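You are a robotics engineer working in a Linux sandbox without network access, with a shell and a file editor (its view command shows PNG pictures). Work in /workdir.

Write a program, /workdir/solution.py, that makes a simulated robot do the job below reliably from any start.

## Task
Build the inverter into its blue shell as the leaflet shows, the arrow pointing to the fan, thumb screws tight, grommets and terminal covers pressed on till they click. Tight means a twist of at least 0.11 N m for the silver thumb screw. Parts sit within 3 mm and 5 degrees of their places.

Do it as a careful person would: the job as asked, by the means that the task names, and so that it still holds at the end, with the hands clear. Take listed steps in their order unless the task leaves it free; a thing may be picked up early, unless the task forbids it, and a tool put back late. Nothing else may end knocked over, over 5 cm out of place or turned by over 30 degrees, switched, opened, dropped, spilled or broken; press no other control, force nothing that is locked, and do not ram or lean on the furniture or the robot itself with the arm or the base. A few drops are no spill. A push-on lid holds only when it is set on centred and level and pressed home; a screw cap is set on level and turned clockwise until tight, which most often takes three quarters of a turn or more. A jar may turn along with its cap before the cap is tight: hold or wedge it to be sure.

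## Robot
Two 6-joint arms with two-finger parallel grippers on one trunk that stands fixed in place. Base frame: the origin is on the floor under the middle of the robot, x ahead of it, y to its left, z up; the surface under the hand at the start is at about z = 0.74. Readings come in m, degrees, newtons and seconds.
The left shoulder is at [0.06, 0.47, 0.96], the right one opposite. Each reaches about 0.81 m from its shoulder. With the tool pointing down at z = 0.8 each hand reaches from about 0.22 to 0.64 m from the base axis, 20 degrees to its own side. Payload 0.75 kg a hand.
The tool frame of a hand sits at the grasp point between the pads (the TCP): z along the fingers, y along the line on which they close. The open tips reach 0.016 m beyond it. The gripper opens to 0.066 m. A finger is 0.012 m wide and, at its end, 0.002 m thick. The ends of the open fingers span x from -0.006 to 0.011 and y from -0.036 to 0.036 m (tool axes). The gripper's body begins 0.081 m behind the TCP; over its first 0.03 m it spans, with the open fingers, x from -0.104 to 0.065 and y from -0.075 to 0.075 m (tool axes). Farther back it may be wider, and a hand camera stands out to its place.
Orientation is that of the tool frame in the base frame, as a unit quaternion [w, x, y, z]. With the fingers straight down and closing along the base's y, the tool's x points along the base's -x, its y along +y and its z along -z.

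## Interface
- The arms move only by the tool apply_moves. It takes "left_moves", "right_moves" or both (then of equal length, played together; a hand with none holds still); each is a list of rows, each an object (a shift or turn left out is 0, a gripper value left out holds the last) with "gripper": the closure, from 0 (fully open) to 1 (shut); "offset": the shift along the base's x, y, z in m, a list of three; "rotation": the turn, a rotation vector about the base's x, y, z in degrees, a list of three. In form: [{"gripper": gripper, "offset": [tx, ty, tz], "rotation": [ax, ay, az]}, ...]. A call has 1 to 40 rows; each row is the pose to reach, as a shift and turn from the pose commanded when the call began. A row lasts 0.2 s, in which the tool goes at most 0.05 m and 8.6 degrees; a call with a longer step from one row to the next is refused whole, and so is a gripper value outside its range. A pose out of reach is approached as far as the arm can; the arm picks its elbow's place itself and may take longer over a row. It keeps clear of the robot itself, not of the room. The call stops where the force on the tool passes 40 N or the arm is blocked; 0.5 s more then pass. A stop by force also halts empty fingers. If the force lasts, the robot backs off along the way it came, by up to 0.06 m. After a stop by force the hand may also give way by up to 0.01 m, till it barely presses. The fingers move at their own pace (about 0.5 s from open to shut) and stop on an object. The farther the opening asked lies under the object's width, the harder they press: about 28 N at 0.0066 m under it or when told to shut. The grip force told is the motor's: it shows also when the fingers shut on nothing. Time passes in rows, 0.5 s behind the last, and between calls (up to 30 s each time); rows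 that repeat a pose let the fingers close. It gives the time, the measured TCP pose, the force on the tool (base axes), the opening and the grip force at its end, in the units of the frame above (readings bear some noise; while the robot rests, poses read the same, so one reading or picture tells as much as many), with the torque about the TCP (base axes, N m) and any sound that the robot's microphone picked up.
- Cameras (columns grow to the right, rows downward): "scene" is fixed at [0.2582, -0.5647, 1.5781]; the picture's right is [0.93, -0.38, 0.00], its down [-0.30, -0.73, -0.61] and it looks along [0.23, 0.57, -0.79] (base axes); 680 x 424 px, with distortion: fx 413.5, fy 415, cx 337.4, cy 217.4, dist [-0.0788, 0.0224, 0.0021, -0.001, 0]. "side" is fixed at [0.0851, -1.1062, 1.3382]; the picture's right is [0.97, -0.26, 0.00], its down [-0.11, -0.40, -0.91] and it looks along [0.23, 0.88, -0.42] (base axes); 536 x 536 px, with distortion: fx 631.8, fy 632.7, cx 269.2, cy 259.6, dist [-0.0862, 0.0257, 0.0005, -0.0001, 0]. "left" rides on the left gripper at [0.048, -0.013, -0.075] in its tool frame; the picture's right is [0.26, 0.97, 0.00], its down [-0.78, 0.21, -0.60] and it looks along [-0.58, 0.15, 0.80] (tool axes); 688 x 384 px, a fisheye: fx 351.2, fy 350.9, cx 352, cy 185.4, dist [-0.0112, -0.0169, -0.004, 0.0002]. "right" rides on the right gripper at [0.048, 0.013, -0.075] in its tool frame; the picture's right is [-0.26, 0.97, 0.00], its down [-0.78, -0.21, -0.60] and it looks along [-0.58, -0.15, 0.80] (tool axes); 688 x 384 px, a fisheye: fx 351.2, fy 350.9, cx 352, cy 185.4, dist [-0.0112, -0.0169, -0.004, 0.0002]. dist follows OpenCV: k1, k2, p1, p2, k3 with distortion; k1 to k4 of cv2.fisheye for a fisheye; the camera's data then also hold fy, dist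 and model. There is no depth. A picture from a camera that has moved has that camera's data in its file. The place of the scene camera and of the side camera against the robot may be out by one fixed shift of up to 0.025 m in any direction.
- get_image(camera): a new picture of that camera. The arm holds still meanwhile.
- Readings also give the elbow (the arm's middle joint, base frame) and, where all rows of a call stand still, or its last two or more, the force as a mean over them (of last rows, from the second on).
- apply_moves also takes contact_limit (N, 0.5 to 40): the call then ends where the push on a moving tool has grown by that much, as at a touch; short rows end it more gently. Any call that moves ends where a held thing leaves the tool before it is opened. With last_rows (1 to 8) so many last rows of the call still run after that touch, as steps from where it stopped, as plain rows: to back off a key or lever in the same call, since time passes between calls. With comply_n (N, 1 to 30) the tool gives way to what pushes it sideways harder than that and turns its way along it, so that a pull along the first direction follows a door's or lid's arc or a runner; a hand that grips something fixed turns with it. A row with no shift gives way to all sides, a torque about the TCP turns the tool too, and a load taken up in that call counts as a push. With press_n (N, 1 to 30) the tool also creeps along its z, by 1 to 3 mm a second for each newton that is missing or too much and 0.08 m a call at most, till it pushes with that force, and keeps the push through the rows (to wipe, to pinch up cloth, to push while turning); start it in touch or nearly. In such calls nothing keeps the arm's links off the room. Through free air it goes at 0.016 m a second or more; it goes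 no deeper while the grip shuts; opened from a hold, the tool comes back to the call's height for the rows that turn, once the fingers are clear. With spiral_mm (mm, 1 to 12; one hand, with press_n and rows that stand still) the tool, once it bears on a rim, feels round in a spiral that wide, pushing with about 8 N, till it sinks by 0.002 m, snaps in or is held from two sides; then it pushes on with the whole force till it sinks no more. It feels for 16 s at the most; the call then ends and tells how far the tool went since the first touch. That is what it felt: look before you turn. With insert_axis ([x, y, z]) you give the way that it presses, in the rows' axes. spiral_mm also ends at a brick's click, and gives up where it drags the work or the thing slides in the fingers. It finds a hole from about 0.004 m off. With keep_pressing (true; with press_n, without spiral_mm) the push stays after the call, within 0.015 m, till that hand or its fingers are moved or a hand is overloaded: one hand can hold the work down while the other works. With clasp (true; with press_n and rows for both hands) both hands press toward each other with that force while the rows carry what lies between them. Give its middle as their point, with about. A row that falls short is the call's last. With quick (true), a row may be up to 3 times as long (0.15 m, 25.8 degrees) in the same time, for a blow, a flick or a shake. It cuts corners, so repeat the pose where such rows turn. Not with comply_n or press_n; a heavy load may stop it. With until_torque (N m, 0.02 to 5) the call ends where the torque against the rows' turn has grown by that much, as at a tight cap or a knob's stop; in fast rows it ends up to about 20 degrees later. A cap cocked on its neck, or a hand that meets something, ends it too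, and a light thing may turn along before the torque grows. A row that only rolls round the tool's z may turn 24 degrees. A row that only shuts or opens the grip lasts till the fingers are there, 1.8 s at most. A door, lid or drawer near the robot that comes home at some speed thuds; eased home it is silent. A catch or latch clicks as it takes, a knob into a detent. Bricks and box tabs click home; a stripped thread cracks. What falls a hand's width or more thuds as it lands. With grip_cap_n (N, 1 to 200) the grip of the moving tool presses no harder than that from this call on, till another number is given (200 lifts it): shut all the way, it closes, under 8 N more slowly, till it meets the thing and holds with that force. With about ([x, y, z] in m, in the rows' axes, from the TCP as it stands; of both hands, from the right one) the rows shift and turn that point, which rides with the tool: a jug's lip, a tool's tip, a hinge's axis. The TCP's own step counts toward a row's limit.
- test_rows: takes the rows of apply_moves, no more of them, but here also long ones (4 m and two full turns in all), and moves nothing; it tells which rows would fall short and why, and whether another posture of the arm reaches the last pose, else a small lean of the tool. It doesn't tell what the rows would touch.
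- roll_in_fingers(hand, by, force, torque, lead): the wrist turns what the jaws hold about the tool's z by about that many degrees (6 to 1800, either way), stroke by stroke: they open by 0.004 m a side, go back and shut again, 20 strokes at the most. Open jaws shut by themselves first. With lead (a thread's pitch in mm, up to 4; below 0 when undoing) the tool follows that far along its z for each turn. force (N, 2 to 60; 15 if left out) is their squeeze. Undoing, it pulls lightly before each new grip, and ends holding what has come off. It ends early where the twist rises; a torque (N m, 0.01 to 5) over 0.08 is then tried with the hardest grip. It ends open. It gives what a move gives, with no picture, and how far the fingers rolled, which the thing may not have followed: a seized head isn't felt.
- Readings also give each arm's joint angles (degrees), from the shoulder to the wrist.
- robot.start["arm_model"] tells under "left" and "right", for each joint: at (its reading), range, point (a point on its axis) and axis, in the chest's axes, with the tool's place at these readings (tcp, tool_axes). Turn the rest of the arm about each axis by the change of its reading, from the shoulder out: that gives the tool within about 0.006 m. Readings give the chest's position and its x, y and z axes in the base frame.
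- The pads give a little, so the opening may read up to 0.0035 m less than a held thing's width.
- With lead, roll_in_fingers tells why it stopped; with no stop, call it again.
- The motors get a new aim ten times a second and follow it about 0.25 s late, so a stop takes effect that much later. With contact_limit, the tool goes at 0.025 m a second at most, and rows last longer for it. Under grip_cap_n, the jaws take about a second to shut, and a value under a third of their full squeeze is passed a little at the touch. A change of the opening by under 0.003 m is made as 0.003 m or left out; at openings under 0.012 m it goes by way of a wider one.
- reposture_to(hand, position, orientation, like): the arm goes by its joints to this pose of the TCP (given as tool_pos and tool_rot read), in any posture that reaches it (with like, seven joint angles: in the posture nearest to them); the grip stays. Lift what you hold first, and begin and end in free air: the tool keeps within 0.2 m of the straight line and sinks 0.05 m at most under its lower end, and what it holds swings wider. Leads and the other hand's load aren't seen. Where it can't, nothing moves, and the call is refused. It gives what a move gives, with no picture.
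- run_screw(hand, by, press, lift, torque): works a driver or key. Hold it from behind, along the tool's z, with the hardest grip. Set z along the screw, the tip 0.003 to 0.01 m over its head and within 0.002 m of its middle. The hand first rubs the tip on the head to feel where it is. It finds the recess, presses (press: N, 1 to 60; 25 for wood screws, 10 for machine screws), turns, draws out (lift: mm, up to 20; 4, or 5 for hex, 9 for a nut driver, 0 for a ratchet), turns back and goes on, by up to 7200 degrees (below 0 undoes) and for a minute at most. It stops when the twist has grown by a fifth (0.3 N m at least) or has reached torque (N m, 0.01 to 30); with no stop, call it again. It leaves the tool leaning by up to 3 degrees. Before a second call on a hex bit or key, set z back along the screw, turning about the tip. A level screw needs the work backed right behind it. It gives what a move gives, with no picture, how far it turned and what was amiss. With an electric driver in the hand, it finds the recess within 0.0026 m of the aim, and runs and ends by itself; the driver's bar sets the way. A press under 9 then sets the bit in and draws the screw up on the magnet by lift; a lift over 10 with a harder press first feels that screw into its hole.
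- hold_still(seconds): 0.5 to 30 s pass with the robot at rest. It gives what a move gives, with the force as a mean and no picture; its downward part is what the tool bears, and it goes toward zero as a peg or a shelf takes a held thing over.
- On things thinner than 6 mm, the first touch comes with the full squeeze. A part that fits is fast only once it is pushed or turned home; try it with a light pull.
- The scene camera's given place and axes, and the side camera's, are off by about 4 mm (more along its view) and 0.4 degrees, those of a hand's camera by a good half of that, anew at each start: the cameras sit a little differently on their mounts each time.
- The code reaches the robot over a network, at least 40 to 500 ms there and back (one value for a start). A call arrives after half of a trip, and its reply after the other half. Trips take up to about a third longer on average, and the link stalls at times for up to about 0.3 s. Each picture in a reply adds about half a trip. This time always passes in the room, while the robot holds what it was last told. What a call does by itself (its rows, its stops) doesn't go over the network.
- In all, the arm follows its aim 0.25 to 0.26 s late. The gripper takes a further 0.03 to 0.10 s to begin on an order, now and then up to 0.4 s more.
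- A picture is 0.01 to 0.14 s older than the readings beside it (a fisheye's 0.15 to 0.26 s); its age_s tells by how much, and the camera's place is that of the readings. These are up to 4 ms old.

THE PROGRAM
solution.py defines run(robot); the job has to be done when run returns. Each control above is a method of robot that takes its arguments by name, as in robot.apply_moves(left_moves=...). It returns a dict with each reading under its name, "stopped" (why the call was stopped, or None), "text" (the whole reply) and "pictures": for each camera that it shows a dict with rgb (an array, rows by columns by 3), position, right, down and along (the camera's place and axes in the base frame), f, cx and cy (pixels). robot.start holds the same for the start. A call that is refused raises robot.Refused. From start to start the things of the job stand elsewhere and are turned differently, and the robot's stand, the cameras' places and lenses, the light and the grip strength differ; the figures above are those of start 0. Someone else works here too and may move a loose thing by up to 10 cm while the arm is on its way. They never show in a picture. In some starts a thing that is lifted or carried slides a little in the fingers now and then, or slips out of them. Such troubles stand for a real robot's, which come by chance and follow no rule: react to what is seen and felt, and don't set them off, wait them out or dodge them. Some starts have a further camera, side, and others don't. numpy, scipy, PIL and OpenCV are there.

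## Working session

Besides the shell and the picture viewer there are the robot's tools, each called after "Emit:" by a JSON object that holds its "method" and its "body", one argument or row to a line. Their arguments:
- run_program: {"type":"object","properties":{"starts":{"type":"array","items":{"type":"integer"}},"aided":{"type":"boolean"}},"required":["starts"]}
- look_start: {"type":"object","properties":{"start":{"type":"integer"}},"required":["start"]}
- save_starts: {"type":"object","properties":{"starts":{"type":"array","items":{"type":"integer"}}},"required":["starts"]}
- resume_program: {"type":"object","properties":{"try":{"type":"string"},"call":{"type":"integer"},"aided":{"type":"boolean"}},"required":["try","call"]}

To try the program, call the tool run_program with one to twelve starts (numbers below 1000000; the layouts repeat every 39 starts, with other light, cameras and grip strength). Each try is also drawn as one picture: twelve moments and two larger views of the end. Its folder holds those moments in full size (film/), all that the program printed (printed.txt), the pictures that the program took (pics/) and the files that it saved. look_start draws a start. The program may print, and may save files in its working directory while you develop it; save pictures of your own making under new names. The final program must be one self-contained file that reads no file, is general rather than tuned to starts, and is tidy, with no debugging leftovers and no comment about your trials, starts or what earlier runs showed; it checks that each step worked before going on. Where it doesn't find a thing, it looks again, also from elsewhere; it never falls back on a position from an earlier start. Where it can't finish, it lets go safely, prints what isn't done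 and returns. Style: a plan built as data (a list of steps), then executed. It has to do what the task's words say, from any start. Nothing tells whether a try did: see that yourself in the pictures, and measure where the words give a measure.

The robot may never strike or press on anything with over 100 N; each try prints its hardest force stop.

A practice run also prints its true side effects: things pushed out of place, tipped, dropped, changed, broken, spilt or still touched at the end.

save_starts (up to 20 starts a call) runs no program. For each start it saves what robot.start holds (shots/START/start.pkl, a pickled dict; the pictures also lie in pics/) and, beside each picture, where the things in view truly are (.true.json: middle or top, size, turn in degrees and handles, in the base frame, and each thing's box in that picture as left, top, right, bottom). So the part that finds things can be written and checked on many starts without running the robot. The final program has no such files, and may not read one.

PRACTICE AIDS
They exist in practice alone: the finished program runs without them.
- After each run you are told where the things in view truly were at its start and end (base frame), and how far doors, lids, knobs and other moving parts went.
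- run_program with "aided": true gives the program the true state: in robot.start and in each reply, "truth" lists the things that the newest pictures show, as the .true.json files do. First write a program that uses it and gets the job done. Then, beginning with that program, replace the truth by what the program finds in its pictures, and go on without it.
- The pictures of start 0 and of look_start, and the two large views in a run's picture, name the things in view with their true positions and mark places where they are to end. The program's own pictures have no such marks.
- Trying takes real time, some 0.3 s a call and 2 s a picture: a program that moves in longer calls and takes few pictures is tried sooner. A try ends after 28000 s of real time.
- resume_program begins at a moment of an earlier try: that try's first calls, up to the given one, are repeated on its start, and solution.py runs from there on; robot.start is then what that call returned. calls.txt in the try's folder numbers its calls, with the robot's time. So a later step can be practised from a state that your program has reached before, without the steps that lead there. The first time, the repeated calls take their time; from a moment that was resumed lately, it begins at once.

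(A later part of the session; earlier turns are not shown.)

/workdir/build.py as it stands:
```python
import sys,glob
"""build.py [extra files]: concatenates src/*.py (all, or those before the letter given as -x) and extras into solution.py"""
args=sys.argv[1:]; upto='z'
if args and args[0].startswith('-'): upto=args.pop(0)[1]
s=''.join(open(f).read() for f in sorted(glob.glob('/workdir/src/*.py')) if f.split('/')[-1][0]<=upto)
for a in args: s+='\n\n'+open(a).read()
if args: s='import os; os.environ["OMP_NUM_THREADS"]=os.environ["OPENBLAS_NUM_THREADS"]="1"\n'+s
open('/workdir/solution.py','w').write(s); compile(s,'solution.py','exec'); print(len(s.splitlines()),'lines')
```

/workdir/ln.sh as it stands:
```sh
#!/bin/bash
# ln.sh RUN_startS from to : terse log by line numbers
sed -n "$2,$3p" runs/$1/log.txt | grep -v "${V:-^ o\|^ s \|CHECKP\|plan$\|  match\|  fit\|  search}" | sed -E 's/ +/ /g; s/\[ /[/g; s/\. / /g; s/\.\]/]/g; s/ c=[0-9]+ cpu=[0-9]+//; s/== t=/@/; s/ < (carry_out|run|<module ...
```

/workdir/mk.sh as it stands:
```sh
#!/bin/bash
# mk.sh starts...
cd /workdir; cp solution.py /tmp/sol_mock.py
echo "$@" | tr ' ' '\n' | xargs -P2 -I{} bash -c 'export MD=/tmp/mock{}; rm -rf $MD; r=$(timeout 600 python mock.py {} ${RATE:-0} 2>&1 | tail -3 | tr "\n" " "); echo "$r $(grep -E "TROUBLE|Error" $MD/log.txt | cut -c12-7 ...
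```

```bash
cd /workdir && W=170 ./ln.sh 040_start3 778 802; echo;  W=170 ./ln.sh 040_start3 835 880; cat mock.py | head -80
```

```text
 slid low[453 -35 770] y107 t0 true[447 -23 769] y107 t0
@1939 take out[524 -267 771] y1 t6 right tilt 20 w 24.1 q [21.2 61.8 42 4.6 98.1 21.3]
 shut 23.9 [0.6 -0.3 0.8 0.1 0.1 0 ] out[524 -267 771] y1 t6 true[520 -270 770] y0 t87
 inhand 23.6 [2.9 -0.6 -0.6 -0.5 -4.5 -0.7]
@1965 bring out to seat [419.7 71.9 743.1] q [60.3 59.8 47.2 -17.9 58.5 -129.4]
 entered 0.0266 [-6.5 -6.8 60.1 -1.7 -0.1 0.7] F [-10.3 -17 -1.9] gap 23.6
 rub 2 from 56.6 [1.2 0.3 53.2 0.2 -0.2 0.5] F [-4.1 -7.8 4 ] gap 23.6
 rub 3.5 from 54.3 [1.1 1.2 43 0.6 -0.4 0.5] F [-4.4 -7.4 4.6] gap 23.6
 rub 5 from 43.3 [5.7 0.6 32.3 0.7 -1.2 0.4] F [-13.4 -19.5 4.7] gap 23.6
 TROUBLE ("a place is out of the right arm's reach",) @ reach < rub < rub < sink < work_in < insert < set_in
@2008 put back out [-5 -0.9 -0.4 -1.4 11.1 -0.4]
@2008 bring out to bench [524.5 -276.4 744 ] q [22.5 50 63.2 1.7 78.1 21.6]

 inhand 23.6 [-0.5 -0.7 -0.1 -0.7 0.7 0.1]
@2125 bring out to seat [416.6 71.2 743 ] q [59.4 63.2 39.1 -12.6 66.3 -133.6]
 entered 0.0266 [3.8 -0.7 16.5 0.7 -0.5 0.1] F [7.1 16.9 0.8] gap 23.6
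 rub 2 from 13.4 [-1.9 -1.7 13.2 -0.1 0.7 0.1] F [8.6 14.3 15.3] gap 23.6
 rub 3.5 from 12.0 [0.3 -1.5 11.2 0.3 0.4 0.3] F [-3.3 -0.7 18.6] gap 23.6
 rub 5 from 11.2 [0.1 -1.5 10.7 -0.2 0.3 0.1] F [5 11.7 19.1] gap 23.6
 rub 6.5 from 10.9 [0.3 -0.4 10.6 0.1 0.2 -0.1] F [-10.6 -16.2 17.6] gap 23.6
 sunk False [-0.3 -1.9 10.5 -0.2 0.1 -0.3] F [-11.8 -16.3 3.1] gap 23.6
 entered 0.0266 [-5.3 -3.3 38.8 -0.1 0.4 0.2] F [3.2 4.2 1.1] gap 23.6
 rub 2 from 32.3 [5.2 4.4 18 1 -0.7 0.3] F [4.9 8.9 0.4] gap 23.6
 rub 3.5 from 17.7 [2.1 5.7 10.4 1.2 -0.4 0.6] F [5.9 8.2 8.2] gap 23.6
 rub 5 from 10.5 [1 -0.6 10 -0.1 0.1 0.1] F [-5.7 -8.1 6.3] gap 23.6
 rub 6.5 from 10.1 [3.1 1.4 9.8 0.3 -0.1 0.1] F [-8.3 -14.3 8.5] gap 23.6
 sunk False [0.2 -1.7 12.3 -0.3 0.3 0.1] F [4 7.4 0.3] gap 23.6
 entered 0.0266 [-0.2 -1.6 26.7 -1.7 0.3 0.1] F [-5.3 -8 -1.7] gap 23.6
 rub 2 from 28.0 [2.1 2.1 12.4 0.6 -0.7 0.2] F [3.5 7.1 0.1] gap 23.6
 rub 3.5 from 11.1 [0 -2.7 10.9 -0.2 0.4 0.3] F [-3 -4.2 10.3] gap 23.6
 rub 5 from 11.0 [0 -3.1 10.8 -0.2 0.6 0.4] F [-4.7 -8.2 9.6] gap 23.6
 rub 6.5 from 10.7 [1.4 -0.6 8.6 0.2 0.1 0.2] F [-3.9 -3.4 15.3] gap 23.6
 sunk False [-2.5 -3.5 9 -0.7 0.3 0.1] F [3.5 9.6 1.8] gap 23.6
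 TROUBLE ('the outlet end does not go in',) @ work_in < insert < set_in
@2312 put back out [0.6 0.2 -1.4 -0.3 -0.3 -0.5]
@2312 bring out to bench [524.9 -276.1 744.4] q [21 61.3 42.6 4.9 97.9 20.5]
"""mock.py START [fault-rate]: run solution.py on an ideal robot, with no real vision, to catch plain errors"""
import os,sys,pickle,types,time,tempfile
os.environ["OMP_NUM_THREADS"]=os.environ["OPENBLAS_NUM_THREADS"]="1"
sys.path.insert(0,'/workdir'); S=int(sys.argv[1]); RATE=float(sys.argv[2]) if len(sys.argv)>2 else 0
import dry; ref=dry.make(S); D=os.environ.get('MD','/tmp/mock'); os.makedirs(D,exist_ok=True); os.chdir(D)
src=open('/workdir/solution.py').read(); cutat=src.find('import pickle,time as _time'); G={'__name__':'sol'}
exec(compile(src[:cutat] if cutat>0 else src,'solution.py','exec'),G)
import numpy as np
g=types.SimpleNamespace(**G); rng=np.random.default_rng(S); KIND={k.name:k for k in G.values() if isinstance(k,g.Kind)}; ST={}
class Robot:
    class Refused(Exception): pass
    def __init__(s):
        s.start=pickle.load(open(f'/workdir/shots/{S}/start.pkl','rb')); s.t=0; s.ch={k:g.Chain(k) for k in('left','right')}
        s.q={k:np.delete(s.start[k+'_joint angles'],2) for k in s.ch}; s.cmd={k:s.ch[k].forward(s.q[k]) for k in s.ch}; s.gap={k:66. for k in s.ch}; s.turned=0
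    def reply(s,text=''):
        r=dict(time=s.t,stopped=None,text=text,pictures=s.start['pictures'])
        for k,c in s.ch.items():
            T=c.forward(s.q[k]); x,y,z,w=g.Rotation.from_matrix(T[:3,:3]).as_quat()
            r.update({k+'_tool_pos':T[:3,3],k+'_tool_rot':[w,x,y,z],k+'_joint angles':np.insert(s.q[k],2,0),k+'_finger_gap':s.gap[k]/1e3,k+'_contact_force':[0,0,0],k+'_moment':[0,0,.16*(s.turned>900)]})
        return r
    def go(s,k,T):
        a=s.ch[k].inverse(T)
        if np.isnan(a[0]): return 'hand out of reach'
        s.cmd[k]=T; s.q[k]=a+g.lag(s.ch[k],a)[0]+rng.normal(size=6)*.03; return ''
    def apply_moves(s,**kw):
        (key,rows),=[(a,b) for a,b in kw.items() if a.endswith('_moves')]; k=key[:-6]; T0=s.cmd[k]; last=T0; assert 0<len(rows)<=40; q5=s.q[k][5]
        for r in rows:
            T=g.pose(T0[:3,3]+r['offset'],g.untwist(np.r_[0,0,0,np.radians(r['rotation'])])[:3,:3]@T0[:3,:3]); v=g.twist(g.inv(last)@T); last=T
            assert g.norm(v[:3])<=.05 and np.degrees(g.norm(v[3:]))<=(24 if g.norm(v[:5])<1e-3 else 8.6),v
        text=s.go(k,T); s.t+=.2*len(rows)+.8
        if s.gap[k]<15: s.turned+=abs(s.q[k][5]-q5)*(len(rows)<20 and g.norm(T[:3,3]-T0[:3,3])<.001)
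        if 'gripper' in rows[-1]: s.gap[k]=66*(1-rows[-1]['gripper']); s.gap[k]=s.gap[k] or ST.get('w',0)
        f=sys._getframe(); names=[]
        while f: names.append(f.f_code.co_name); f=f.f_back
        if 'stand_screw' in names: s.turned=0
        if 'press' in names and 'poke' in names: text+='heard a click'
        r=s.reply(text)
        if rng.random()<RATE or 'until_torque' in kw and s.turned>900: r['stopped']='stopped by chance'; s.cmd[k]=s.ch[k].forward(s.q[k]-g.lag(s.ch[k],s.q[k])[0])
        return r
    def reposture_to(s,hand,position,orientation,like):
        w,x,y,z=orientation; s.t+=3; return s.reply(s.go(hand,g.pose(position,g.Rotation.from_quat([x,y,z,w]).as_matrix())))
    def roll_in_fingers(s,hand,**k): s.gap[hand]=22; s.t+=4; return s.reply('the twist at the wrist rose to the torque asked for'*(rng.random()<.7))
    def get_image(s,camera): s.t+=.5; return s.reply()
def survey(cell):
    for t in ref.things:
        k=KIND[t.name]; cell.add(k).lie(t.pose,k.rests[[r is t.rest for r in t.kind.rests].index(True)],1,1)
    cell.bounds=ref.bounds
def measure(view,frame,shape,*a,**k):
    if getattr(frame,'seat',None) is not None and frame.name=='thumb screw' and R.turned>900: frame.T[2,3]=frame.seat[2,3]
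    return g.Fit(frame.pose,1.,100,None),rng.random()>RATE
def find(cell,views,kind,*a):
    for t in cell.all(kind):
        if t.lost: t.lie(*ST[t],1,1)
    return True
def close_in(cell,leg,old=G['close_in']):
    ST['w']=(leg.grasp.width or 14)-.8
    if leg.thing.rest: ST[leg.thing]=leg.thing.pose,leg.thing.rest
    old(cell,leg)
def lose(self,old=g.Thing.lose):
    if self.rest and not self.parent: ST[self]=self.pose,self.rest
    old(self)
def yielding(self,force,point,old=g.Arm.yielding): return old(self,force,point)*.05
def touch_down(self): pass
g.Berth.touch_down=touch_down; LID=[1.5,1.5]
G['find_bore']=lambda *a: np.array([LID.pop()*1e-3 if LID else 2e-4,0,0])
G.update(fit_shape=lambda v,s,T,*a,**k:g.Fit(T,1.,60,None),survey=survey,measure=measure,find=find,close_in=close_in); g.Thing.lose=lose; g.Arm.yielding=yielding
g.Chart.share=lambda self,*a,**k: np.ones(self.points.shape[:2],np.float32)
def take(self,picture):
    v=g.View(picture); v.arm,v.reply,v.q,v.frame,v.T=self,self.reply,self.q,self.camera,self.camera.pose; v.fingers=g.fingers(13); self.view=v; return v
g.Arm.take=take
if cutat>0:
    exec(compile('\n'*src[:cutat].count('\n')+src[cutat:],'solution.py','exec'),G); G['pickle']=types.SimpleNamespace(dump=lambda *a:0,load=pickle.load); G['LIMIT']=1e9
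    if os.environ.get('ALL'): G['SKIP']={}
R=Robot(); t0=time.time(); G['run'](R); print(f'mock {S}: robot {R.t:.0f} s, real {time.time()-t0:.0f} s')
```

```bash
cd /workdir && sed -i "s/^G.update(fit_shape=/G.update(match=lambda *a,**k:None,fit_shape=/" mock.py && python build.py exp/hook.py && (time ./mk.sh 3 29 37 21) 2>&1 | cut -c1-400; (time RATE=0.02 ./mk.sh 7 14) 2>&1 | cut -c1-1200
```

```text
3236 lines
mock 29: robot 1907 s, real 53 s   4 ('the left hand was stopped by chance',) @ play < wind < tighten 
mock 3: robot 1697 s, real 55 s   2 ('the left hand was stopped by chance',) @ play < wind < tighten 2 ('the right hand was stopped by chance',) @ play < wind < tighte 
mock 37: robot 1834 s, real 54 s   5 ('the left hand was stopped by chance',) @ play < wind < tighten 
mock 21: robot 1942 s, real 59 s   9 ('the left hand was stopped by chance',) @ play < wind < tighten 

real	1m55.909s
user	3m40.722s
sys	0m1.287s
FAILED thumb screw enough mock 7: robot 1890 s, real 60 s   1 ('the left hand was stopped by chance',) @ play < advance < ente 1 ('the left hand was stopped by chance',) @ play < grip < close_i 1 ('the left hand was stopped by chance',) @ play < grip < tighten 1 ('the left hand was stopped by chance',) @ play < press < push_o 1 ('the left hand was stopped by chance',) @ play < relax < releas 1 ('the left hand was stopped by chance',) @ play < spy < push < p 2 ('the left hand was stopped by chance',) @ play < steer < glide 1 ('the left hand was stopped by chance',) @ play < steer < go < t 1 ('the left hand was stopped by chance',) @ play < take_head < ti 2 ('the left hand was stopped by chance',) @ play < wind < tighten 1 ('the right hand was stopped by chance',) @ play < nudge < settl 1 ('the right hand was stopped by chance',) @ play < relax < true_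 1 ('the right hand was stopped by chance',) @ play < spy < push < 1 ('the right hand was stopped by chance',) @ play < steer < go < 1 ('the right hand was stopped by chance',) @ play < wind < tighte 1 ('the thumb screw is not in its hole',) @ tighten < carry_out < 
mock 14: robot 2148 s, real 74 s   1 ('the left hand was stopped by chance',) @ play < relax < steadi 2 ('the left hand was stopped by chance',) @ play < steer < glide 1 ('the left hand was stopped by chance',) @ play < take_head < ti 5 ('the left hand was stopped by chance',) @ play < wind < tighten 1 ('the right hand was stopped by chance',) @ play < spy < push < 7 ('the right hand was stopped by chance',) @ play < steer < glide 1 ('the right hand was stopped by chance',) @ play < steer < go < 2 ('the right hand was stopped by chance',) @ play < wind < tighte 

real	1m14.441s
user	2m13.717s
sys	0m0.988s
```

Emit:
{"method": "run_program", "body": {
  "starts": [43,49,54,56,60,62,66,68,70,73,75,76],
  "aided": true
}}

```text
start 43: the program ran to its end; ended at 1074 s after 481 calls; force stops 0; side effects: none; picture: runs/044_start43/film.png
truly, at the start (base frame, m): blue lower shell middle [0.51, 0.12, 0.769], turned -90.0 degrees; pale green insulating liner middle [0.525, 0.395, 0.758], turned -90.0 degrees; tested circuit board middle [0.426, 0.392, 0.764], turned -1.0 degrees; pink thermal pad middle [0.61, 0.395, 0.758], turned -90.0 degrees; blue finned upper shell middle [0.482, -0.355, 0.761], turned 5.0 degrees; black fan end middle [0.57, -0.098, 0.771], turned -180.0 degrees; black outlet end middle [0.57, -0.17, 0.77], turned 0.0 degrees; black rubber grommet middle [0.628, 0.119, 0.749], turned 99.0 degrees; silver thumb screw middle [0.605, -0.032, 0.747], turned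 167.0 degrees; black rubber grommet middle [0.433, -0.04, 0.749], turned 23.0 degrees; silver thumb screw middle [0.39, -0.029, 0.747], turned 164.0 degrees; black rubber grommet middle [0.343, 0.307, 0.749], turned -74.0 degrees; silver thumb screw middle [0.538, -0.032, 0.747], turned 67.0 degrees; black rubber grommet middle [0.315, 0.23, 0.749], turned 157.0 degrees; silver thumb screw middle [0.63, 0.267, 0.747], turned -169.0 degrees; black terminal cover middle [0.44, -0.082, 0.749], turned -19.0 degrees
truly, at the end (base frame, m): blue lower shell middle [0.438, 0.146, 0.776], turned 89.0 degrees; pale green insulating liner middle [0.436, 0.146, 0.752], turned 89.0 degrees; tested circuit board middle [0.426, 0.392, 0.764], turned -1.0 degrees; pink thermal pad middle [0.61, 0.395, 0.758], turned -90.0 degrees; blue finned upper shell middle [0.482, -0.355, 0.761], turned 5.0 degrees; black fan end middle [0.57, -0.098, 0.771], turned -180.0 degrees; black outlet end middle [0.57, -0.17, 0.77], turned 0.0 degrees; black rubber grommet middle [0.374, 0.078, 0.764], turned 117.0 degrees; silver thumb screw middle [0.605, -0.032, 0.747], turned 167.0 degrees; black rubber grommet middle [0.377, 0.218, 0.763], turned 91.0 degrees; silver thumb screw middle [0.39, -0.029, 0.747], turned 164.0 degrees; black rubber grommet middle [0.496, 0.075, 0.751], turned -167.0 degrees; silver thumb screw middle [0.538, -0.032, 0.747], turned 67.0 degrees; black rubber grommet middle [0.499, 0.215, 0.751], turned -110.0 degrees; silver thumb screw middle [0.63, 0.267, 0.747], turned -169.0 degrees; black terminal cover middle [0.44, -0.082, 0.749], turned -19.0 degrees
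FAILED circuit board enough
(host.seat) @ seat), np.inf, host, step.entry, None, seat)
                                                         ~~~^^^^^^^^^^^
  File "solution.py", line 63, in inv
    return pose(-T[:3, :3].T @ T[:3, 3], T[:3, :3].T)
                 ~^^^^^^^^
TypeError: 'NoneType' object is not subscriptable

start 49: the program ran to its end; ended at 3553 s after 1689 calls; force stops 8, the hardest at 40 N; side effects: none; picture: runs/044_start49/film.png
truly, at the start (base frame, m): blue lower shell middle [0.599, 0.058, 0.769], turned -174.0 degrees; pale green insulating liner middle [0.575, 0.295, 0.758], turned -90.0 degrees; tested circuit board middle [0.423, 0.337, 0.764], turned 1.0 degrees; pink thermal pad middle [0.66, 0.295, 0.758], turned -90.0 degrees; blue finned upper shell middle [0.539, -0.449, 0.761], turned -87.0 degrees; black fan end middle [0.62, -0.198, 0.771], turned -180.0 degrees; black outlet end middle [0.62, -0.27, 0.77], turned 0.0 degrees; black rubber grommet middle [0.541, -0.086, 0.749], turned 125.0 degrees; silver thumb screw middle [0.352, 0.004, 0.747], turned -10.0 degrees; black rubber grommet middle [0.366, 0.081, 0.749], turned 27.0 degrees; silver thumb screw middle [0.478, 0.215, 0.747], turned 113.0 degrees; black rubber grommet middle [0.504, -0.195, 0.749], turned -16.0 degrees; silver thumb screw middle [0.379, -0.31, 0.747], turned 56.0 degrees; black rubber grommet middle [0.548, -0.153, 0.749], turned -60.0 degrees; silver thumb screw middle [0.486, -0.133, 0.747], turned 104.0 degrees; black terminal cover middle [0.703, -0.291, 0.749], turned -77.0 degrees
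truly, at the end (base frame, m): blue lower shell middle [0.552, 0.106, 0.769], turned 0.0 degrees; pale green insulating liner middle [0.552, 0.107, 0.745], turned 180.0 degrees; tested circuit board middle [0.552, 0.106, 0.771], turned 90.0 degrees; pink thermal pad middle [0.524, 0.12, 0.796], turned -180.0 degrees; blue finned upper shell middle [0.552, 0.106, 0.791], turned 180.0 degrees; black fan end middle [0.435, 0.106, 0.771], turned -90.0 degrees; black outlet end middle [0.658, 0.106, 0.77], turned 90.0 degrees; black rubber grommet middle [0.482, 0.167, 0.751], turned 166.0 degrees; silver thumb screw middle [0.451, 0.144, 0.803], turned -9.0 degrees; black rubber grommet middle [0.622, 0.168, 0.75], turned -153.0 degrees; silver thumb screw middle [0.451, 0.069, 0.803], turned 155.0 degrees; black rubber grommet middle [0.376, -0.125, 0.749], turned 44.0 degrees; silver thumb screw middle [0.653, 0.144, 0.803], turned -1.0 degrees; black rubber grommet middle [0.369, 0.053, 0.747], turned -1.0 degrees; silver thumb screw middle [0.653, 0.069, 0.803], turned 162.0 degrees; black terminal cover middle [0.422, 0.133, 0.785], turned 86.0 degrees
FAILED grommet enough

start 54: the program ran to its end; ended at 2724 s after 1362 calls; force stops 1, the hardest at 40 N; side effects: cs foot on the floor; picture: runs/044_start54/film.png
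truly, at the start (base frame, m): blue lower shell middle [0.446, 0.021, 0.769], turned -25.0 degrees; pale green insulating liner middle [0.425, 0.245, 0.758], turned -90.0 degrees; tested circuit board middle [0.298, 0.286, 0.764], turned -30.0 degrees; pink thermal pad middle [0.495, 0.244, 0.751], turned -87.0 degrees; blue finned upper shell middle [0.292, -0.337, 0.761], turned -89.0 degrees; black fan end middle [0.47, -0.249, 0.771], turned 180.0 degrees; black outlet end middle [0.47, -0.32, 0.77], turned 0.0 degrees; black rubber grommet middle [0.26, 0.137, 0.749], turned -95.0 degrees; silver thumb screw middle [0.44, -0.13, 0.747], turned -149.0 degrees; black rubber grommet middle [0.509, 0.163, 0.749], turned 0.0 degrees; silver thumb screw middle [0.31, -0.173, 0.747], turned 19.0 degrees; black rubber grommet middle [0.232, -0.007, 0.749], turned -72.0 degrees; silver thumb screw middle [0.333, -0.122, 0.747], turned 154.0 degrees; black rubber grommet middle [0.499, -0.168, 0.749], turned -122.0 degrees; silver thumb screw middle [0.202, -0.091, 0.747], turned 177.0 degrees; black terminal cover middle [0.556, -0.233, 0.749], turned -91.0 degrees
truly, at the end (base frame, m): blue lower shell middle [0.331, 0.182, 0.783], turned 106.0 degrees; pale green insulating liner middle [0.329, 0.183, 0.758], turned -74.0 degrees; tested circuit board middle [0.283, 0.325, 0.764], turned -33.0 degrees; pink thermal pad middle [0.495, 0.244, 0.751], turned -87.0 degrees; blue finned upper shell middle [0.292, -0.337, 0.761], turned -89.0 degrees; black fan end middle [0.47, -0.249, 0.771], turned 180.0 degrees; black outlet end middle [0.47, -0.32, 0.77], turned 0.0 degrees; black rubber grommet middle [-0.249, 0.177, 0.008], turned 104.0 degrees; silver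 thumb screw middle [0.44, -0.132, 0.747], turned -59.0 degrees; black rubber grommet middle [0.29, 0.099, 0.765], turned 15.0 degrees; silver thumb screw middle [0.31, -0.173, 0.747], turned 19.0 degrees; black rubber grommet middle [0.367, 0.267, 0.765], turned -59.0 degrees; silver thumb screw middle [0.333, -0.122, 0.747], turned 154.0 degrees; black rubber grommet middle [0.407, 0.134, 0.753], turned 165.0 degrees; silver thumb screw middle [0.202, -0.091, 0.747], turned 177.0 degrees; black terminal cover middle [0.556, -0.233, 0.749], turned -91.0 degrees
FAILED grommet enough
FAILED circuit board enough
(host.seat) @ seat), np.inf, host, step.entry, None, seat)
                                                         ~~~^^^^^^^^^^^
  File "solution.py", line 63, in inv
    return pose(-T[:3, :3].T @ T[:3, 3], T[:3, :3].T)
                 ~^^^^^^^^
TypeError: 'NoneType' object is not subscriptable

start 56: the program ran to its end; ended at 3827 s after 2073 calls; force stops 5, the hardest at 40 N; side effects: none; picture: runs/044_start56/film.png
truly, at the start (base frame, m): blue lower shell middle [0.595, 0.055, 0.769], turned 119.0 degrees; pale green insulating liner middle [0.575, 0.295, 0.758], turned -90.0 degrees; tested circuit board middle [0.423, 0.301, 0.764], turned 82.0 degrees; pink thermal pad middle [0.665, 0.295, 0.758], turned -95.0 degrees; blue finned upper shell middle [0.43, -0.304, 0.761], turned -81.0 degrees; black fan end middle [0.62, -0.199, 0.771], turned 180.0 degrees; black outlet end middle [0.62, -0.27, 0.77], turned 0.0 degrees; black rubber grommet middle [0.439, -0.103, 0.747], turned -92.0 degrees; silver thumb screw middle [0.441, 0.036, 0.747], turned -123.0 degrees; black rubber grommet middle [0.434, -0.043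, 0.747], turned 62.0 degrees; silver thumb screw middle [0.383, -0.019, 0.747], turned 151.0 degrees; black rubber grommet middle [0.537, -0.271, 0.749], turned -15.0 degrees; silver thumb screw middle [0.498, -0.107, 0.747], turned 176.0 degrees; black rubber grommet middle [0.374, 0.094, 0.749], turned -154.0 degrees; silver thumb screw middle [0.71, -0.232, 0.747], turned 108.0 degrees; black terminal cover middle [0.685, -0.409, 0.749], turned 29.0 degrees
truly, at the end (base frame, m): blue lower shell middle [0.568, 0.008, 0.769], turned 1.0 degrees; pale green insulating liner middle [0.569, 0.007, 0.745], turned -179.0 degrees; tested circuit board middle [0.568, 0.008, 0.771], turned 91.0 degrees; pink thermal pad middle [0.545, 0.037, 0.797], turned -179.0 degrees; blue finned upper shell middle [0.568, 0.008, 0.791], turned -179.0 degrees; black fan end middle [0.451, 0.006, 0.771], turned -89.0 degrees; black outlet end middle [0.673, 0.01, 0.77], turned 91.0 degrees; black rubber grommet middle [0.497, 0.068, 0.75], turned 167.0 degrees; silver thumb screw middle [0.43, 0.042, 0.747], turned 179.0 degrees; black rubber grommet middle [0.499, -0.054, 0.751], turned -101.0 degrees; silver thumb screw middle [0.467, -0.031, 0.803], turned 115.0 degrees; black rubber grommet middle [0.636, 0.071, 0.75], turned -29.0 degrees; silver thumb screw middle [0.669, -0.027, 0.803], turned -55.0 degrees; black rubber grommet middle [0.639, -0.051, 0.75], turned 167.0 degrees; silver thumb screw middle [0.668, 0.048, 0.803], turned 3.0 degrees; black terminal cover middle [0.37, -0.046, 0.75], turned 91.0 degrees
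FAILED thumb screw enough
FAILED red cover enough
FAILED black cover enough

start 60: the program ran to its end; ended at 3219 s after 1719 calls; force stops 0; side effects: none; picture: runs/044_start60/film.png
truly, at the start (base frame, m): blue lower shell middle [0.44, 0.165, 0.769], turned -78.0 degrees; pale green insulating liner middle [0.425, 0.395, 0.758], turned -90.0 degrees; tested circuit board middle [0.323, 0.475, 0.764], turned -3.0 degrees; pink thermal pad middle [0.509, 0.398, 0.758], turned -93.0 degrees; blue finned upper shell middle [0.303, -0.192, 0.761], turned -86.0 degrees; black fan end middle [0.47, -0.099, 0.771], turned 180.0 degrees; black outlet end middle [0.47, -0.17, 0.77], turned 0.0 degrees; black rubber grommet middle [0.215, 0.339, 0.749], turned -62.0 degrees; silver thumb screw middle [0.226, 0.386, 0.747], turned -79.0 degrees; black rubber grommet middle [0.273, 0.34, 0.749], turned -134.0 degrees; silver thumb screw middle [0.583, 0.186, 0.747], turned 176.0 degrees; black rubber grommet middle [0.308, 0.166, 0.749], turned 38.0 degrees; silver thumb screw middle [0.593, 0.075, 0.747], turned 55.0 degrees; black rubber grommet middle [0.219, -0.043, 0.749], turned 17.0 degrees; silver thumb screw middle [0.288, 0.066, 0.747], turned 141.0 degrees; black terminal cover middle [0.554, -0.186, 0.749], turned -118.0 degrees
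truly, at the end (base frame, m): blue lower shell middle [0.399, 0.077, 0.769], turned 103.0 degrees; pale green insulating liner middle [0.399, 0.077, 0.745], turned 104.0 degrees; tested circuit board middle [0.398, 0.076, 0.771], turned -167.0 degrees; pink thermal pad middle [0.39, 0.05, 0.796], turned -77.0 degrees; blue finned upper shell middle [0.399, 0.076, 0.791], turned 103.0 degrees; black fan end middle [0.425, -0.037, 0.771], turned 13.0 degrees; black outlet end middle [0.461, -0.152, 0.755], turned 9.0 degrees; black rubber grommet middle [0.323, 0.131, 0.75], turned -62.0 degrees; silver thumb screw middle [0.385, -0.03, 0.803], turned 64.0 degrees; black rubber grommet middle [0.355, -0.005, 0.75], turned 58.0 degrees; silver thumb screw middle [0.412, 0.183, 0.803], turned -90.0 degrees; black rubber grommet middle [0.442, 0.159, 0.75], turned 146.0 degrees; silver thumb screw middle [0.339, 0.166, 0.803], turned 47.0 degrees; black rubber grommet middle [0.474, 0.022, 0.75], turned 27.0 degrees; silver thumb screw middle [0.458, -0.013, 0.803], turned -82.0 degrees; black terminal cover middle [0.402, -0.056, 0.786], turned 17.0 degrees
FAILED outlet end enough

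start 62: the program ran to its end; ended at 3864 s after 1635 calls; force stops 1, the hardest at 41 N; side effects: none; picture: runs/044_start62/film.png
truly, at the start (base frame, m): blue lower shell middle [0.457, 0.004, 0.769], turned 94.0 degrees; pale green insulating liner middle [0.425, 0.245, 0.758], turned -90.0 degrees; tested circuit board middle [0.287, 0.321, 0.764], turned -176.0 degrees; pink thermal pad middle [0.534, 0.249, 0.744], turned -88.0 degrees; blue finned upper shell middle [0.324, -0.321, 0.761], turned -107.0 degrees; black fan end middle [0.47, -0.249, 0.771], turned 180.0 degrees; black outlet end middle [0.47, -0.32, 0.77], turned 0.0 degrees; black rubber grommet middle [0.326, 0.097, 0.749], turned 89.0 degrees; silver thumb screw middle [0.319, -0.046, 0.747], turned 52.0 degrees; black rubber grommet middle [0.229, 0.032, 0.749], turned 172.0 degrees; silver thumb screw middle [0.334, 0.018, 0.747], turned -109.0 degrees; black rubber grommet middle [0.563, 0.173, 0.749], turned 152.0 degrees; silver thumb screw middle [0.476, -0.424, 0.747], turned -119.0 degrees; black rubber grommet middle [0.342, -0.121, 0.749], turned 44.0 degrees; silver thumb screw middle [0.274, 0.155, 0.747], turned -77.0 degrees; black terminal cover middle [0.628, -0.399, 0.749], turned 4.0 degrees
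truly, at the end (base frame, m): blue lower shell middle [0.418, -0.039, 0.769], turned 103.0 degrees; pale green insulating liner middle [0.418, -0.04, 0.745], turned -77.0 degrees; tested circuit board middle [0.418, -0.039, 0.771], turned -166.0 degrees; pink thermal pad middle [0.534, 0.249, 0.744], turned -88.0 degrees; blue finned upper shell middle [0.418, -0.038, 0.791], turned 103.0 degrees; black fan end middle [0.446, -0.153, 0.771], turned 13.0 degrees; black outlet end middle [0.394, 0.064, 0.77], turned -167.0 degrees; black rubber grommet middle [0.494, -0.093, 0.75], turned -166.0 degrees; silver thumb screw middle [0.478, -0.128, 0.803], turned -82.0 degrees; black rubber grommet middle [0.342, 0.015, 0.75], turned 23.0 degrees; silver thumb screw middle [0.405, -0.146, 0.803], turned -55.0 degrees; black rubber grommet middle [0.461, 0.043, 0.749], turned -122.0 degrees; silver thumb screw middle [0.358, 0.051, 0.803], turned 169.0 degrees; black rubber grommet middle [0.375, -0.121, 0.749], turned 133.0 degrees; silver thumb screw middle [0.419, 0.067, 0.809], turned -69.0 degrees; black terminal cover middle [0.422, -0.171, 0.786], turned 12.0 degrees
FAILED thermal pad enough
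FAILED thumb screw enough

start 66: the program ran to its end; ended at 2826 s after 1462 calls; force stops 0; side effects: none; picture: runs/044_start66/film.png
truly, at the start (base frame, m): blue lower shell middle [0.388, -0.063, 0.769], turned 91.0 degrees; pale green insulating liner middle [0.425, 0.245, 0.758], turned -90.0 degrees; tested circuit board middle [0.298, 0.236, 0.764], turned -19.0 degrees; pink thermal pad middle [0.49, 0.241, 0.745], turned -88.0 degrees; blue finned upper shell middle [0.344, -0.472, 0.761], turned 94.0 degrees; black fan end middle [0.47, -0.248, 0.771], turned -180.0 degrees; black outlet end middle [0.47, -0.32, 0.77], turned 0.0 degrees; black rubber grommet middle [0.54, -0.044, 0.749], turned 99.0 degrees; silver thumb screw middle [0.323, 0.105, 0.747], turned 103.0 degrees; black rubber grommet middle [0.537, 0.005, 0.749], turned -156.0 degrees; silver thumb screw middle [0.258, -0.213, 0.747], turned -85.0 degrees; black rubber grommet middle [0.218, 0.037, 0.749], turned 100.0 degrees; silver thumb screw middle [0.402, 0.094, 0.747], turned -140.0 degrees; black rubber grommet middle [0.21, -0.059, 0.749], turned -29.0 degrees; silver thumb screw middle [0.354, -0.299, 0.747], turned -62.0 degrees; black terminal cover middle [0.659, -0.303, 0.749], turned 76.0 degrees
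truly, at the end (base frame, m): blue lower shell middle [0.376, -0.057, 0.769], turned 99.0 degrees; pale green insulating liner middle [0.376, -0.057, 0.745], turned -81.0 degrees; tested circuit board middle [0.376, -0.057, 0.771], turned -171.0 degrees; pink thermal pad middle [0.351, -0.085, 0.797], turned 100.0 degrees; blue finned upper shell middle [0.376, -0.056, 0.791], turned 99.0 degrees; black fan end middle [0.395, -0.173, 0.771], turned 9.0 degrees; black outlet end middle [0.359, 0.047, 0.77], turned -171.0 degrees; black rubber grommet middle [0.327, -0.136, 0.75], turned 87.0 degrees; silver thumb screw middle [0.396, 0.049, 0.803], turned 148.0 degrees; black rubber grommet middle [0.425, 0.022, 0.75], turned -100.0 degrees; silver thumb screw middle [0.322, 0.036, 0.803], turned -84.0 degrees; black rubber grommet middle [0.304, 0.002, 0.75], turned -89.0 degrees; silver thumb screw middle [0.355, -0.163, 0.803], turned 4.0 degrees; black rubber grommet middle [0.447, -0.116, 0.75], turned 161.0 degrees; silver thumb screw middle [0.429, -0.151, 0.803], turned -66.0 degrees; black terminal cover middle [0.371, -0.19, 0.786], turned -66.0 degrees

start 68: the program ran to its end; ended at 4189 s after 2275 calls; force stops 2, the hardest at 40 N; side effects: none; picture: runs/044_start68/film.png
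truly, at the start (base frame, m): blue lower shell middle [0.513, 0.099, 0.769], turned 171.0 degrees; pale green insulating liner middle [0.525, 0.395, 0.758], turned -90.0 degrees; tested circuit board middle [0.412, 0.441, 0.764], turned 4.0 degrees; pink thermal pad middle [0.62, 0.395, 0.753], turned -90.0 degrees; blue finned upper shell middle [0.404, -0.159, 0.761], turned -87.0 degrees; black fan end middle [0.57, -0.099, 0.771], turned 180.0 degrees; black outlet end middle [0.57, -0.17, 0.77], turned 0.0 degrees; black rubber grommet middle [0.322, 0.416, 0.749], turned -144.0 degrees; silver thumb screw middle [0.523, 0.259, 0.747], turned 179.0 degrees; black rubber grommet middle [0.366, 0.296, 0.749], turned -121.0 degrees; silver thumb screw middle [0.446, 0.249, 0.747], turned -107.0 degrees; black rubber grommet middle [0.324, 0.184, 0.749], turned 60.0 degrees; silver thumb screw middle [0.408, 0.214, 0.747], turned -174.0 degrees; black rubber grommet middle [0.59, 0.292, 0.749], turned 157.0 degrees; silver thumb screw middle [0.491, -0.168, 0.747], turned 46.0 degrees; black terminal cover middle [0.352, -0.338, 0.749], turned 84.0 degrees
truly, at the end (base frame, m): blue lower shell middle [0.507, 0.181, 0.769], turned 72.0 degrees; pale green insulating liner middle [0.507, 0.181, 0.745], turned 72.0 degrees; tested circuit board middle [0.506, 0.181, 0.771], turned 162.0 degrees; pink thermal pad middle [0.472, 0.168, 0.797], turned 71.0 degrees; blue finned upper shell middle [0.508, 0.182, 0.791], turned 72.0 degrees; black fan end middle [0.57, -0.099, 0.771], turned 180.0 degrees; black outlet end middle [0.539, 0.282, 0.77], turned 162.0 degrees; black rubber grommet middle [0.428, 0.133, 0.75], turned -147.0 degrees; silver thumb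 screw middle [0.502, 0.288, 0.803], turned 27.0 degrees; black rubber grommet middle [0.544, 0.095, 0.75], turned -17.0 degrees; silver thumb screw middle [0.44, 0.096, 0.803], turned -64.0 degrees; black rubber grommet middle [0.587, 0.229, 0.75], turned 88.0 degrees; silver thumb screw middle [0.512, 0.073, 0.803], turned 36.0 degrees; black rubber grommet middle [0.47, 0.266, 0.75], turned -121.0 degrees; silver thumb screw middle [0.574, 0.265, 0.803], turned 86.0 degrees; black terminal cover middle [0.352, -0.338, 0.749], turned 84.0 degrees
FAILED fan end enough
(host.seat) @ seat), np.inf, host, step.entry, None, seat)
                                                         ~~~^^^^^^^^^^^
  File "solution.py", line 63, in inv
    return pose(-T[:3, :3].T @ T[:3, 3], T[:3, :3].T)
                 ~^^^^^^^^
TypeError: 'NoneType' object is not subscriptable

start 70: the program ran to its end; ended at 3487 s after 1708 calls; force stops 0; side effects: none; picture: runs/044_start70/film.png
truly, at the start (base frame, m): blue lower shell middle [0.456, 0.003, 0.769], turned -89.0 degrees; pale green insulating liner middle [0.475, 0.295, 0.758], turned -90.0 degrees; tested circuit board middle [0.341, 0.39, 0.764], turned -31.0 degrees; pink thermal pad middle [0.557, 0.298, 0.758], turned -91.0 degrees; blue finned upper shell middle [0.295, -0.361, 0.761], turned 96.0 degrees; black fan end middle [0.52, -0.199, 0.771], turned 180.0 degrees; black outlet end middle [0.52, -0.27, 0.77], turned 0.0 degrees; black rubber grommet middle [0.354, -0.049, 0.749], turned -62.0 degrees; silver thumb screw middle [0.381, 0.227, 0.747], turned 92.0 degrees; black rubber grommet middle [0.558, 0.151, 0.749], turned -7.0 degrees; silver thumb screw middle [0.281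, -0.103, 0.747], turned -139.0 degrees; black rubber grommet middle [0.579, -0.062, 0.749], turned 113.0 degrees; silver thumb screw middle [0.584, -0.122, 0.747], turned -173.0 degrees; black rubber grommet middle [0.285, -0.06, 0.749], turned -94.0 degrees; silver thumb screw middle [0.516, -0.382, 0.747], turned 68.0 degrees; black terminal cover middle [0.437, -0.219, 0.749], turned 29.0 degrees
truly, at the end (base frame, m): blue lower shell middle [0.426, -0.014, 0.769], turned 104.0 degrees; pale green insulating liner middle [0.427, -0.014, 0.745], turned -76.0 degrees; tested circuit board middle [0.426, -0.014, 0.771], turned -165.0 degrees; pink thermal pad middle [0.403, -0.042, 0.797], turned -75.0 degrees; blue finned upper shell middle [0.426, -0.014, 0.791], turned -76.0 degrees; black fan end middle [0.455, -0.127, 0.771], turned 14.0 degrees; black outlet end middle [0.399, 0.088, 0.77], turned -166.0 degrees; black rubber grommet middle [0.468, 0.069, 0.75], turned -169.0 degrees; silver thumb screw middle [0.487, -0.102, 0.803], turned -46.0 degrees; black rubber grommet middle [0.384, -0.097, 0.749], turned -117.0 degrees; silver thumb screw middle [0.437, 0.093, 0.803], turned -175.0 degrees; black rubber grommet middle [0.349, 0.039, 0.75], turned 53.0 degrees; silver thumb screw middle [0.364, 0.075, 0.803], turned 167.0 degrees; black rubber grommet middle [0.502, -0.067, 0.75], turned 97.0 degrees; silver thumb screw middle [0.415, -0.121, 0.803], turned -64.0 degrees; black terminal cover middle [0.432, -0.146, 0.786], turned -166.0 degrees
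FAILED liner enough

start 73: the program ran to its end; ended at 4489 s after 2282 calls; force stops 5, the hardest at 40 N; side effects: none; picture: runs/044_start73/film.png
truly, at the start (base frame, m): blue lower shell middle [0.519, 0.043, 0.769], turned -93.0 degrees; pale green insulating liner middle [0.525, 0.295, 0.758], turned -90.0 degrees; tested circuit board middle [0.42, 0.407, 0.764], turned -174.0 degrees; pink thermal pad middle [0.591, 0.293, 0.745], turned -86.0 degrees; blue finned upper shell middle [0.383, -0.321, 0.761], turned -95.0 degrees; black fan end middle [0.57, -0.199, 0.771], turned 180.0 degrees; black outlet end middle [0.57, -0.27, 0.77], turned 0.0 degrees; black rubber grommet middle [0.401, -0.068, 0.749], turned -173.0 degrees; silver thumb screw middle [0.38, 0.267, 0.747], turned -65.0 degrees; black rubber grommet middle [0.363, 0.195, 0.749], turned 113.0 degrees; silver thumb screw middle [0.403, 0.106, 0.747], turned 4.0 degrees; black rubber grommet middle [0.409, 0.206, 0.749], turned -14.0 degrees; silver thumb screw middle [0.544, -0.389, 0.747], turned -74.0 degrees; black rubber grommet middle [0.634, -0.137, 0.749], turned 98.0 degrees; silver thumb screw middle [0.453, -0.16, 0.747], turned 94.0 degrees; black terminal cover middle [0.777, -0.331, 0.749], turned 78.0 degrees
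truly, at the end (base frame, m): blue lower shell middle [0.525, 0.116, 0.769], turned 29.0 degrees; pale green insulating liner middle [0.524, 0.116, 0.745], turned -151.0 degrees; tested circuit board middle [0.525, 0.116, 0.771], turned 119.0 degrees; pink thermal pad middle [0.497, 0.117, 0.796], turned 29.0 degrees; blue finned upper shell middle [0.525, 0.117, 0.791], turned -151.0 degrees; black fan end middle [0.422, 0.059, 0.771], turned -61.0 degrees; black outlet end middle [0.617, 0.167, 0.77], turned 119.0 degrees; black rubber grommet middle [0.434, 0.135, 0.75], turned 14.0 degrees; silver thumb screw middle [0.418, 0.1, 0.803], turned -149.0 degrees; black rubber grommet middle [0.616, 0.097, 0.749], turned 2.0 degrees; silver thumb screw middle [0.455, 0.034, 0.803], turned -66.0 degrees; black rubber grommet middle [0.493, 0.029, 0.75], turned -166.0 degrees; silver thumb screw middle [0.595, 0.198, 0.803], turned 33.0 degrees; black rubber grommet middle [0.556, 0.203, 0.75], turned -136.0 degrees; silver thumb screw middle [0.631, 0.132, 0.803], turned 69.0 degrees; black terminal cover middle [0.408, 0.051, 0.749], turned -72.0 degrees
FAILED red cover enough
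FAILED black cover enough

start 75: the program ran to its end; ended at 3149 s after 1563 calls; force stops 3, the hardest at 44 N; side effects: none; picture: runs/044_start75/film.png
truly, at the start (base frame, m): blue lower shell middle [0.46, 0.12, 0.769], turned -90.0 degrees; pale green insulating liner middle [0.475, 0.395, 0.758], turned -90.0 degrees; tested circuit board middle [0.321, 0.434, 0.764], turned 164.0 degrees; pink thermal pad middle [0.543, 0.395, 0.751], turned -86.0 degrees; blue finned upper shell middle [0.398, -0.219, 0.761], turned 87.0 degrees; black fan end middle [0.52, -0.099, 0.771], turned 180.0 degrees; black outlet end middle [0.52, -0.17, 0.77], turned 0.0 degrees; black rubber grommet middle [0.492, 0.277, 0.749], turned 134.0 degrees; silver thumb screw middle [0.378, -0.039, 0.747], turned 85.0 degrees; black rubber grommet middle [0.359, 0.089, 0.749], turned 42.0 degrees; silver thumb screw middle [0.32, -0.061, 0.747], turned -98.0 degrees; black rubber grommet middle [0.611, 0.115, 0.749], turned 38.0 degrees; silver thumb screw middle [0.564, 0.052, 0.747], turned 164.0 degrees; black rubber grommet middle [0.412, 0.297, 0.749], turned -57.0 degrees; silver thumb screw middle [0.362, 0.267, 0.747], turned -110.0 degrees; black terminal cover middle [0.68, -0.222, 0.749], turned 148.0 degrees
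truly, at the end (base frame, m): blue lower shell middle [0.476, 0.115, 0.769], turned 32.0 degrees; pale green insulating liner middle [0.476, 0.115, 0.745], turned -148.0 degrees; tested circuit board middle [0.476, 0.114, 0.771], turned 122.0 degrees; pink thermal pad middle [0.444, 0.117, 0.797], turned 34.0 degrees; blue finned upper shell middle [0.476, 0.114, 0.791], turned 32.0 degrees; black fan end middle [0.377, 0.053, 0.771], turned -58.0 degrees; black outlet end middle [0.566, 0.17, 0.77], turned 122.0 degrees; black rubber grommet middle [0.449, 0.026, 0.75], turned -15.0 degrees; silver thumb screw middle [0.37, 0.093, 0.803], turned 139.0 degrees; black rubber grommet middle [0.384, 0.13, 0.75], turned -105.0 degrees; silver thumb screw middle [0.542, 0.2, 0.803], turned 85.0 degrees; black rubber grommet middle [0.503, 0.204, 0.75], turned -161.0 degrees; silver thumb screw middle [0.581, 0.136, 0.803], turned 58.0 degrees; black rubber grommet middle [0.568, 0.1, 0.75], turned -24.0 degrees; silver thumb screw middle [0.41, 0.03, 0.803], turned 136.0 degrees; black terminal cover middle [0.352, 0.069, 0.786], turned -58.0 degrees
FAILED liner enough

start 76: the program ran to its end; ended at 2935 s after 1554 calls; force stops 0; side effects: none; picture: runs/044_start76/film.png
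truly, at the start (base frame, m): blue lower shell middle [0.543, 0.157, 0.769], turned 74.0 degrees; pale green insulating liner middle [0.525, 0.445, 0.758], turned -90.0 degrees; tested circuit board middle [0.412, 0.499, 0.764], turned -1.0 degrees; pink thermal pad middle [0.637, 0.444, 0.743], turned -88.0 degrees; blue finned upper shell middle [0.368, -0.205, 0.761], turned 106.0 degrees; black fan end middle [0.57, -0.048, 0.771], turned -180.0 degrees; black outlet end middle [0.57, -0.12, 0.77], turned 0.0 degrees; black rubber grommet middle [0.628, 0.321, 0.749], turned 78.0 degrees; silver thumb screw middle [0.349, -0.009, 0.747], turned -57.0 degrees; black rubber grommet middle [0.421, 0.325, 0.749], turned -76.0 degrees; silver thumb screw middle [0.401, 0.362, 0.747], turned 25.0 degrees; black rubber grommet middle [0.556, 0.329, 0.749], turned 129.0 degrees; silver thumb screw middle [0.478, -0.179, 0.747], turned -35.0 degrees; black rubber grommet middle [0.47, 0.328, 0.749], turned -159.0 degrees; silver thumb screw middle [0.339, 0.246, 0.747], turned 68.0 degrees; black terminal cover middle [0.562, -0.242, 0.749], turned 117.0 degrees
truly, at the end (base frame, m): blue lower shell middle [0.467, 0.227, 0.769], turned 75.0 degrees; pale green insulating liner middle [0.466, 0.226, 0.745], turned -105.0 degrees; tested circuit board middle [0.467, 0.227, 0.771], turned 165.0 degrees; pink thermal pad middle [0.447, 0.208, 0.796], turned 75.0 degrees; blue finned upper shell middle [0.466, 0.227, 0.791], turned 75.0 degrees; black fan end middle [0.436, 0.114, 0.771], turned -15.0 degrees; black outlet end middle [0.494, 0.33, 0.77], turned 165.0 degrees; black rubber grommet middle [0.508, 0.144, 0.75], turned -59.0 degrees; silver thumb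 screw middle [0.405, 0.139, 0.803], turned -166.0 degrees; black rubber grommet middle [0.426, 0.311, 0.75], turned 0.0 degrees; silver thumb screw middle [0.529, 0.315, 0.803], turned 2.0 degrees; black rubber grommet middle [0.39, 0.175, 0.75], turned -153.0 degrees; silver thumb screw middle [0.457, 0.335, 0.803], turned 33.0 degrees; black rubber grommet middle [0.544, 0.279, 0.75], turned 93.0 degrees; silver thumb screw middle [0.477, 0.12, 0.803], turned -177.0 degrees; black terminal cover middle [0.407, 0.108, 0.785], turned -15.0 degrees
```

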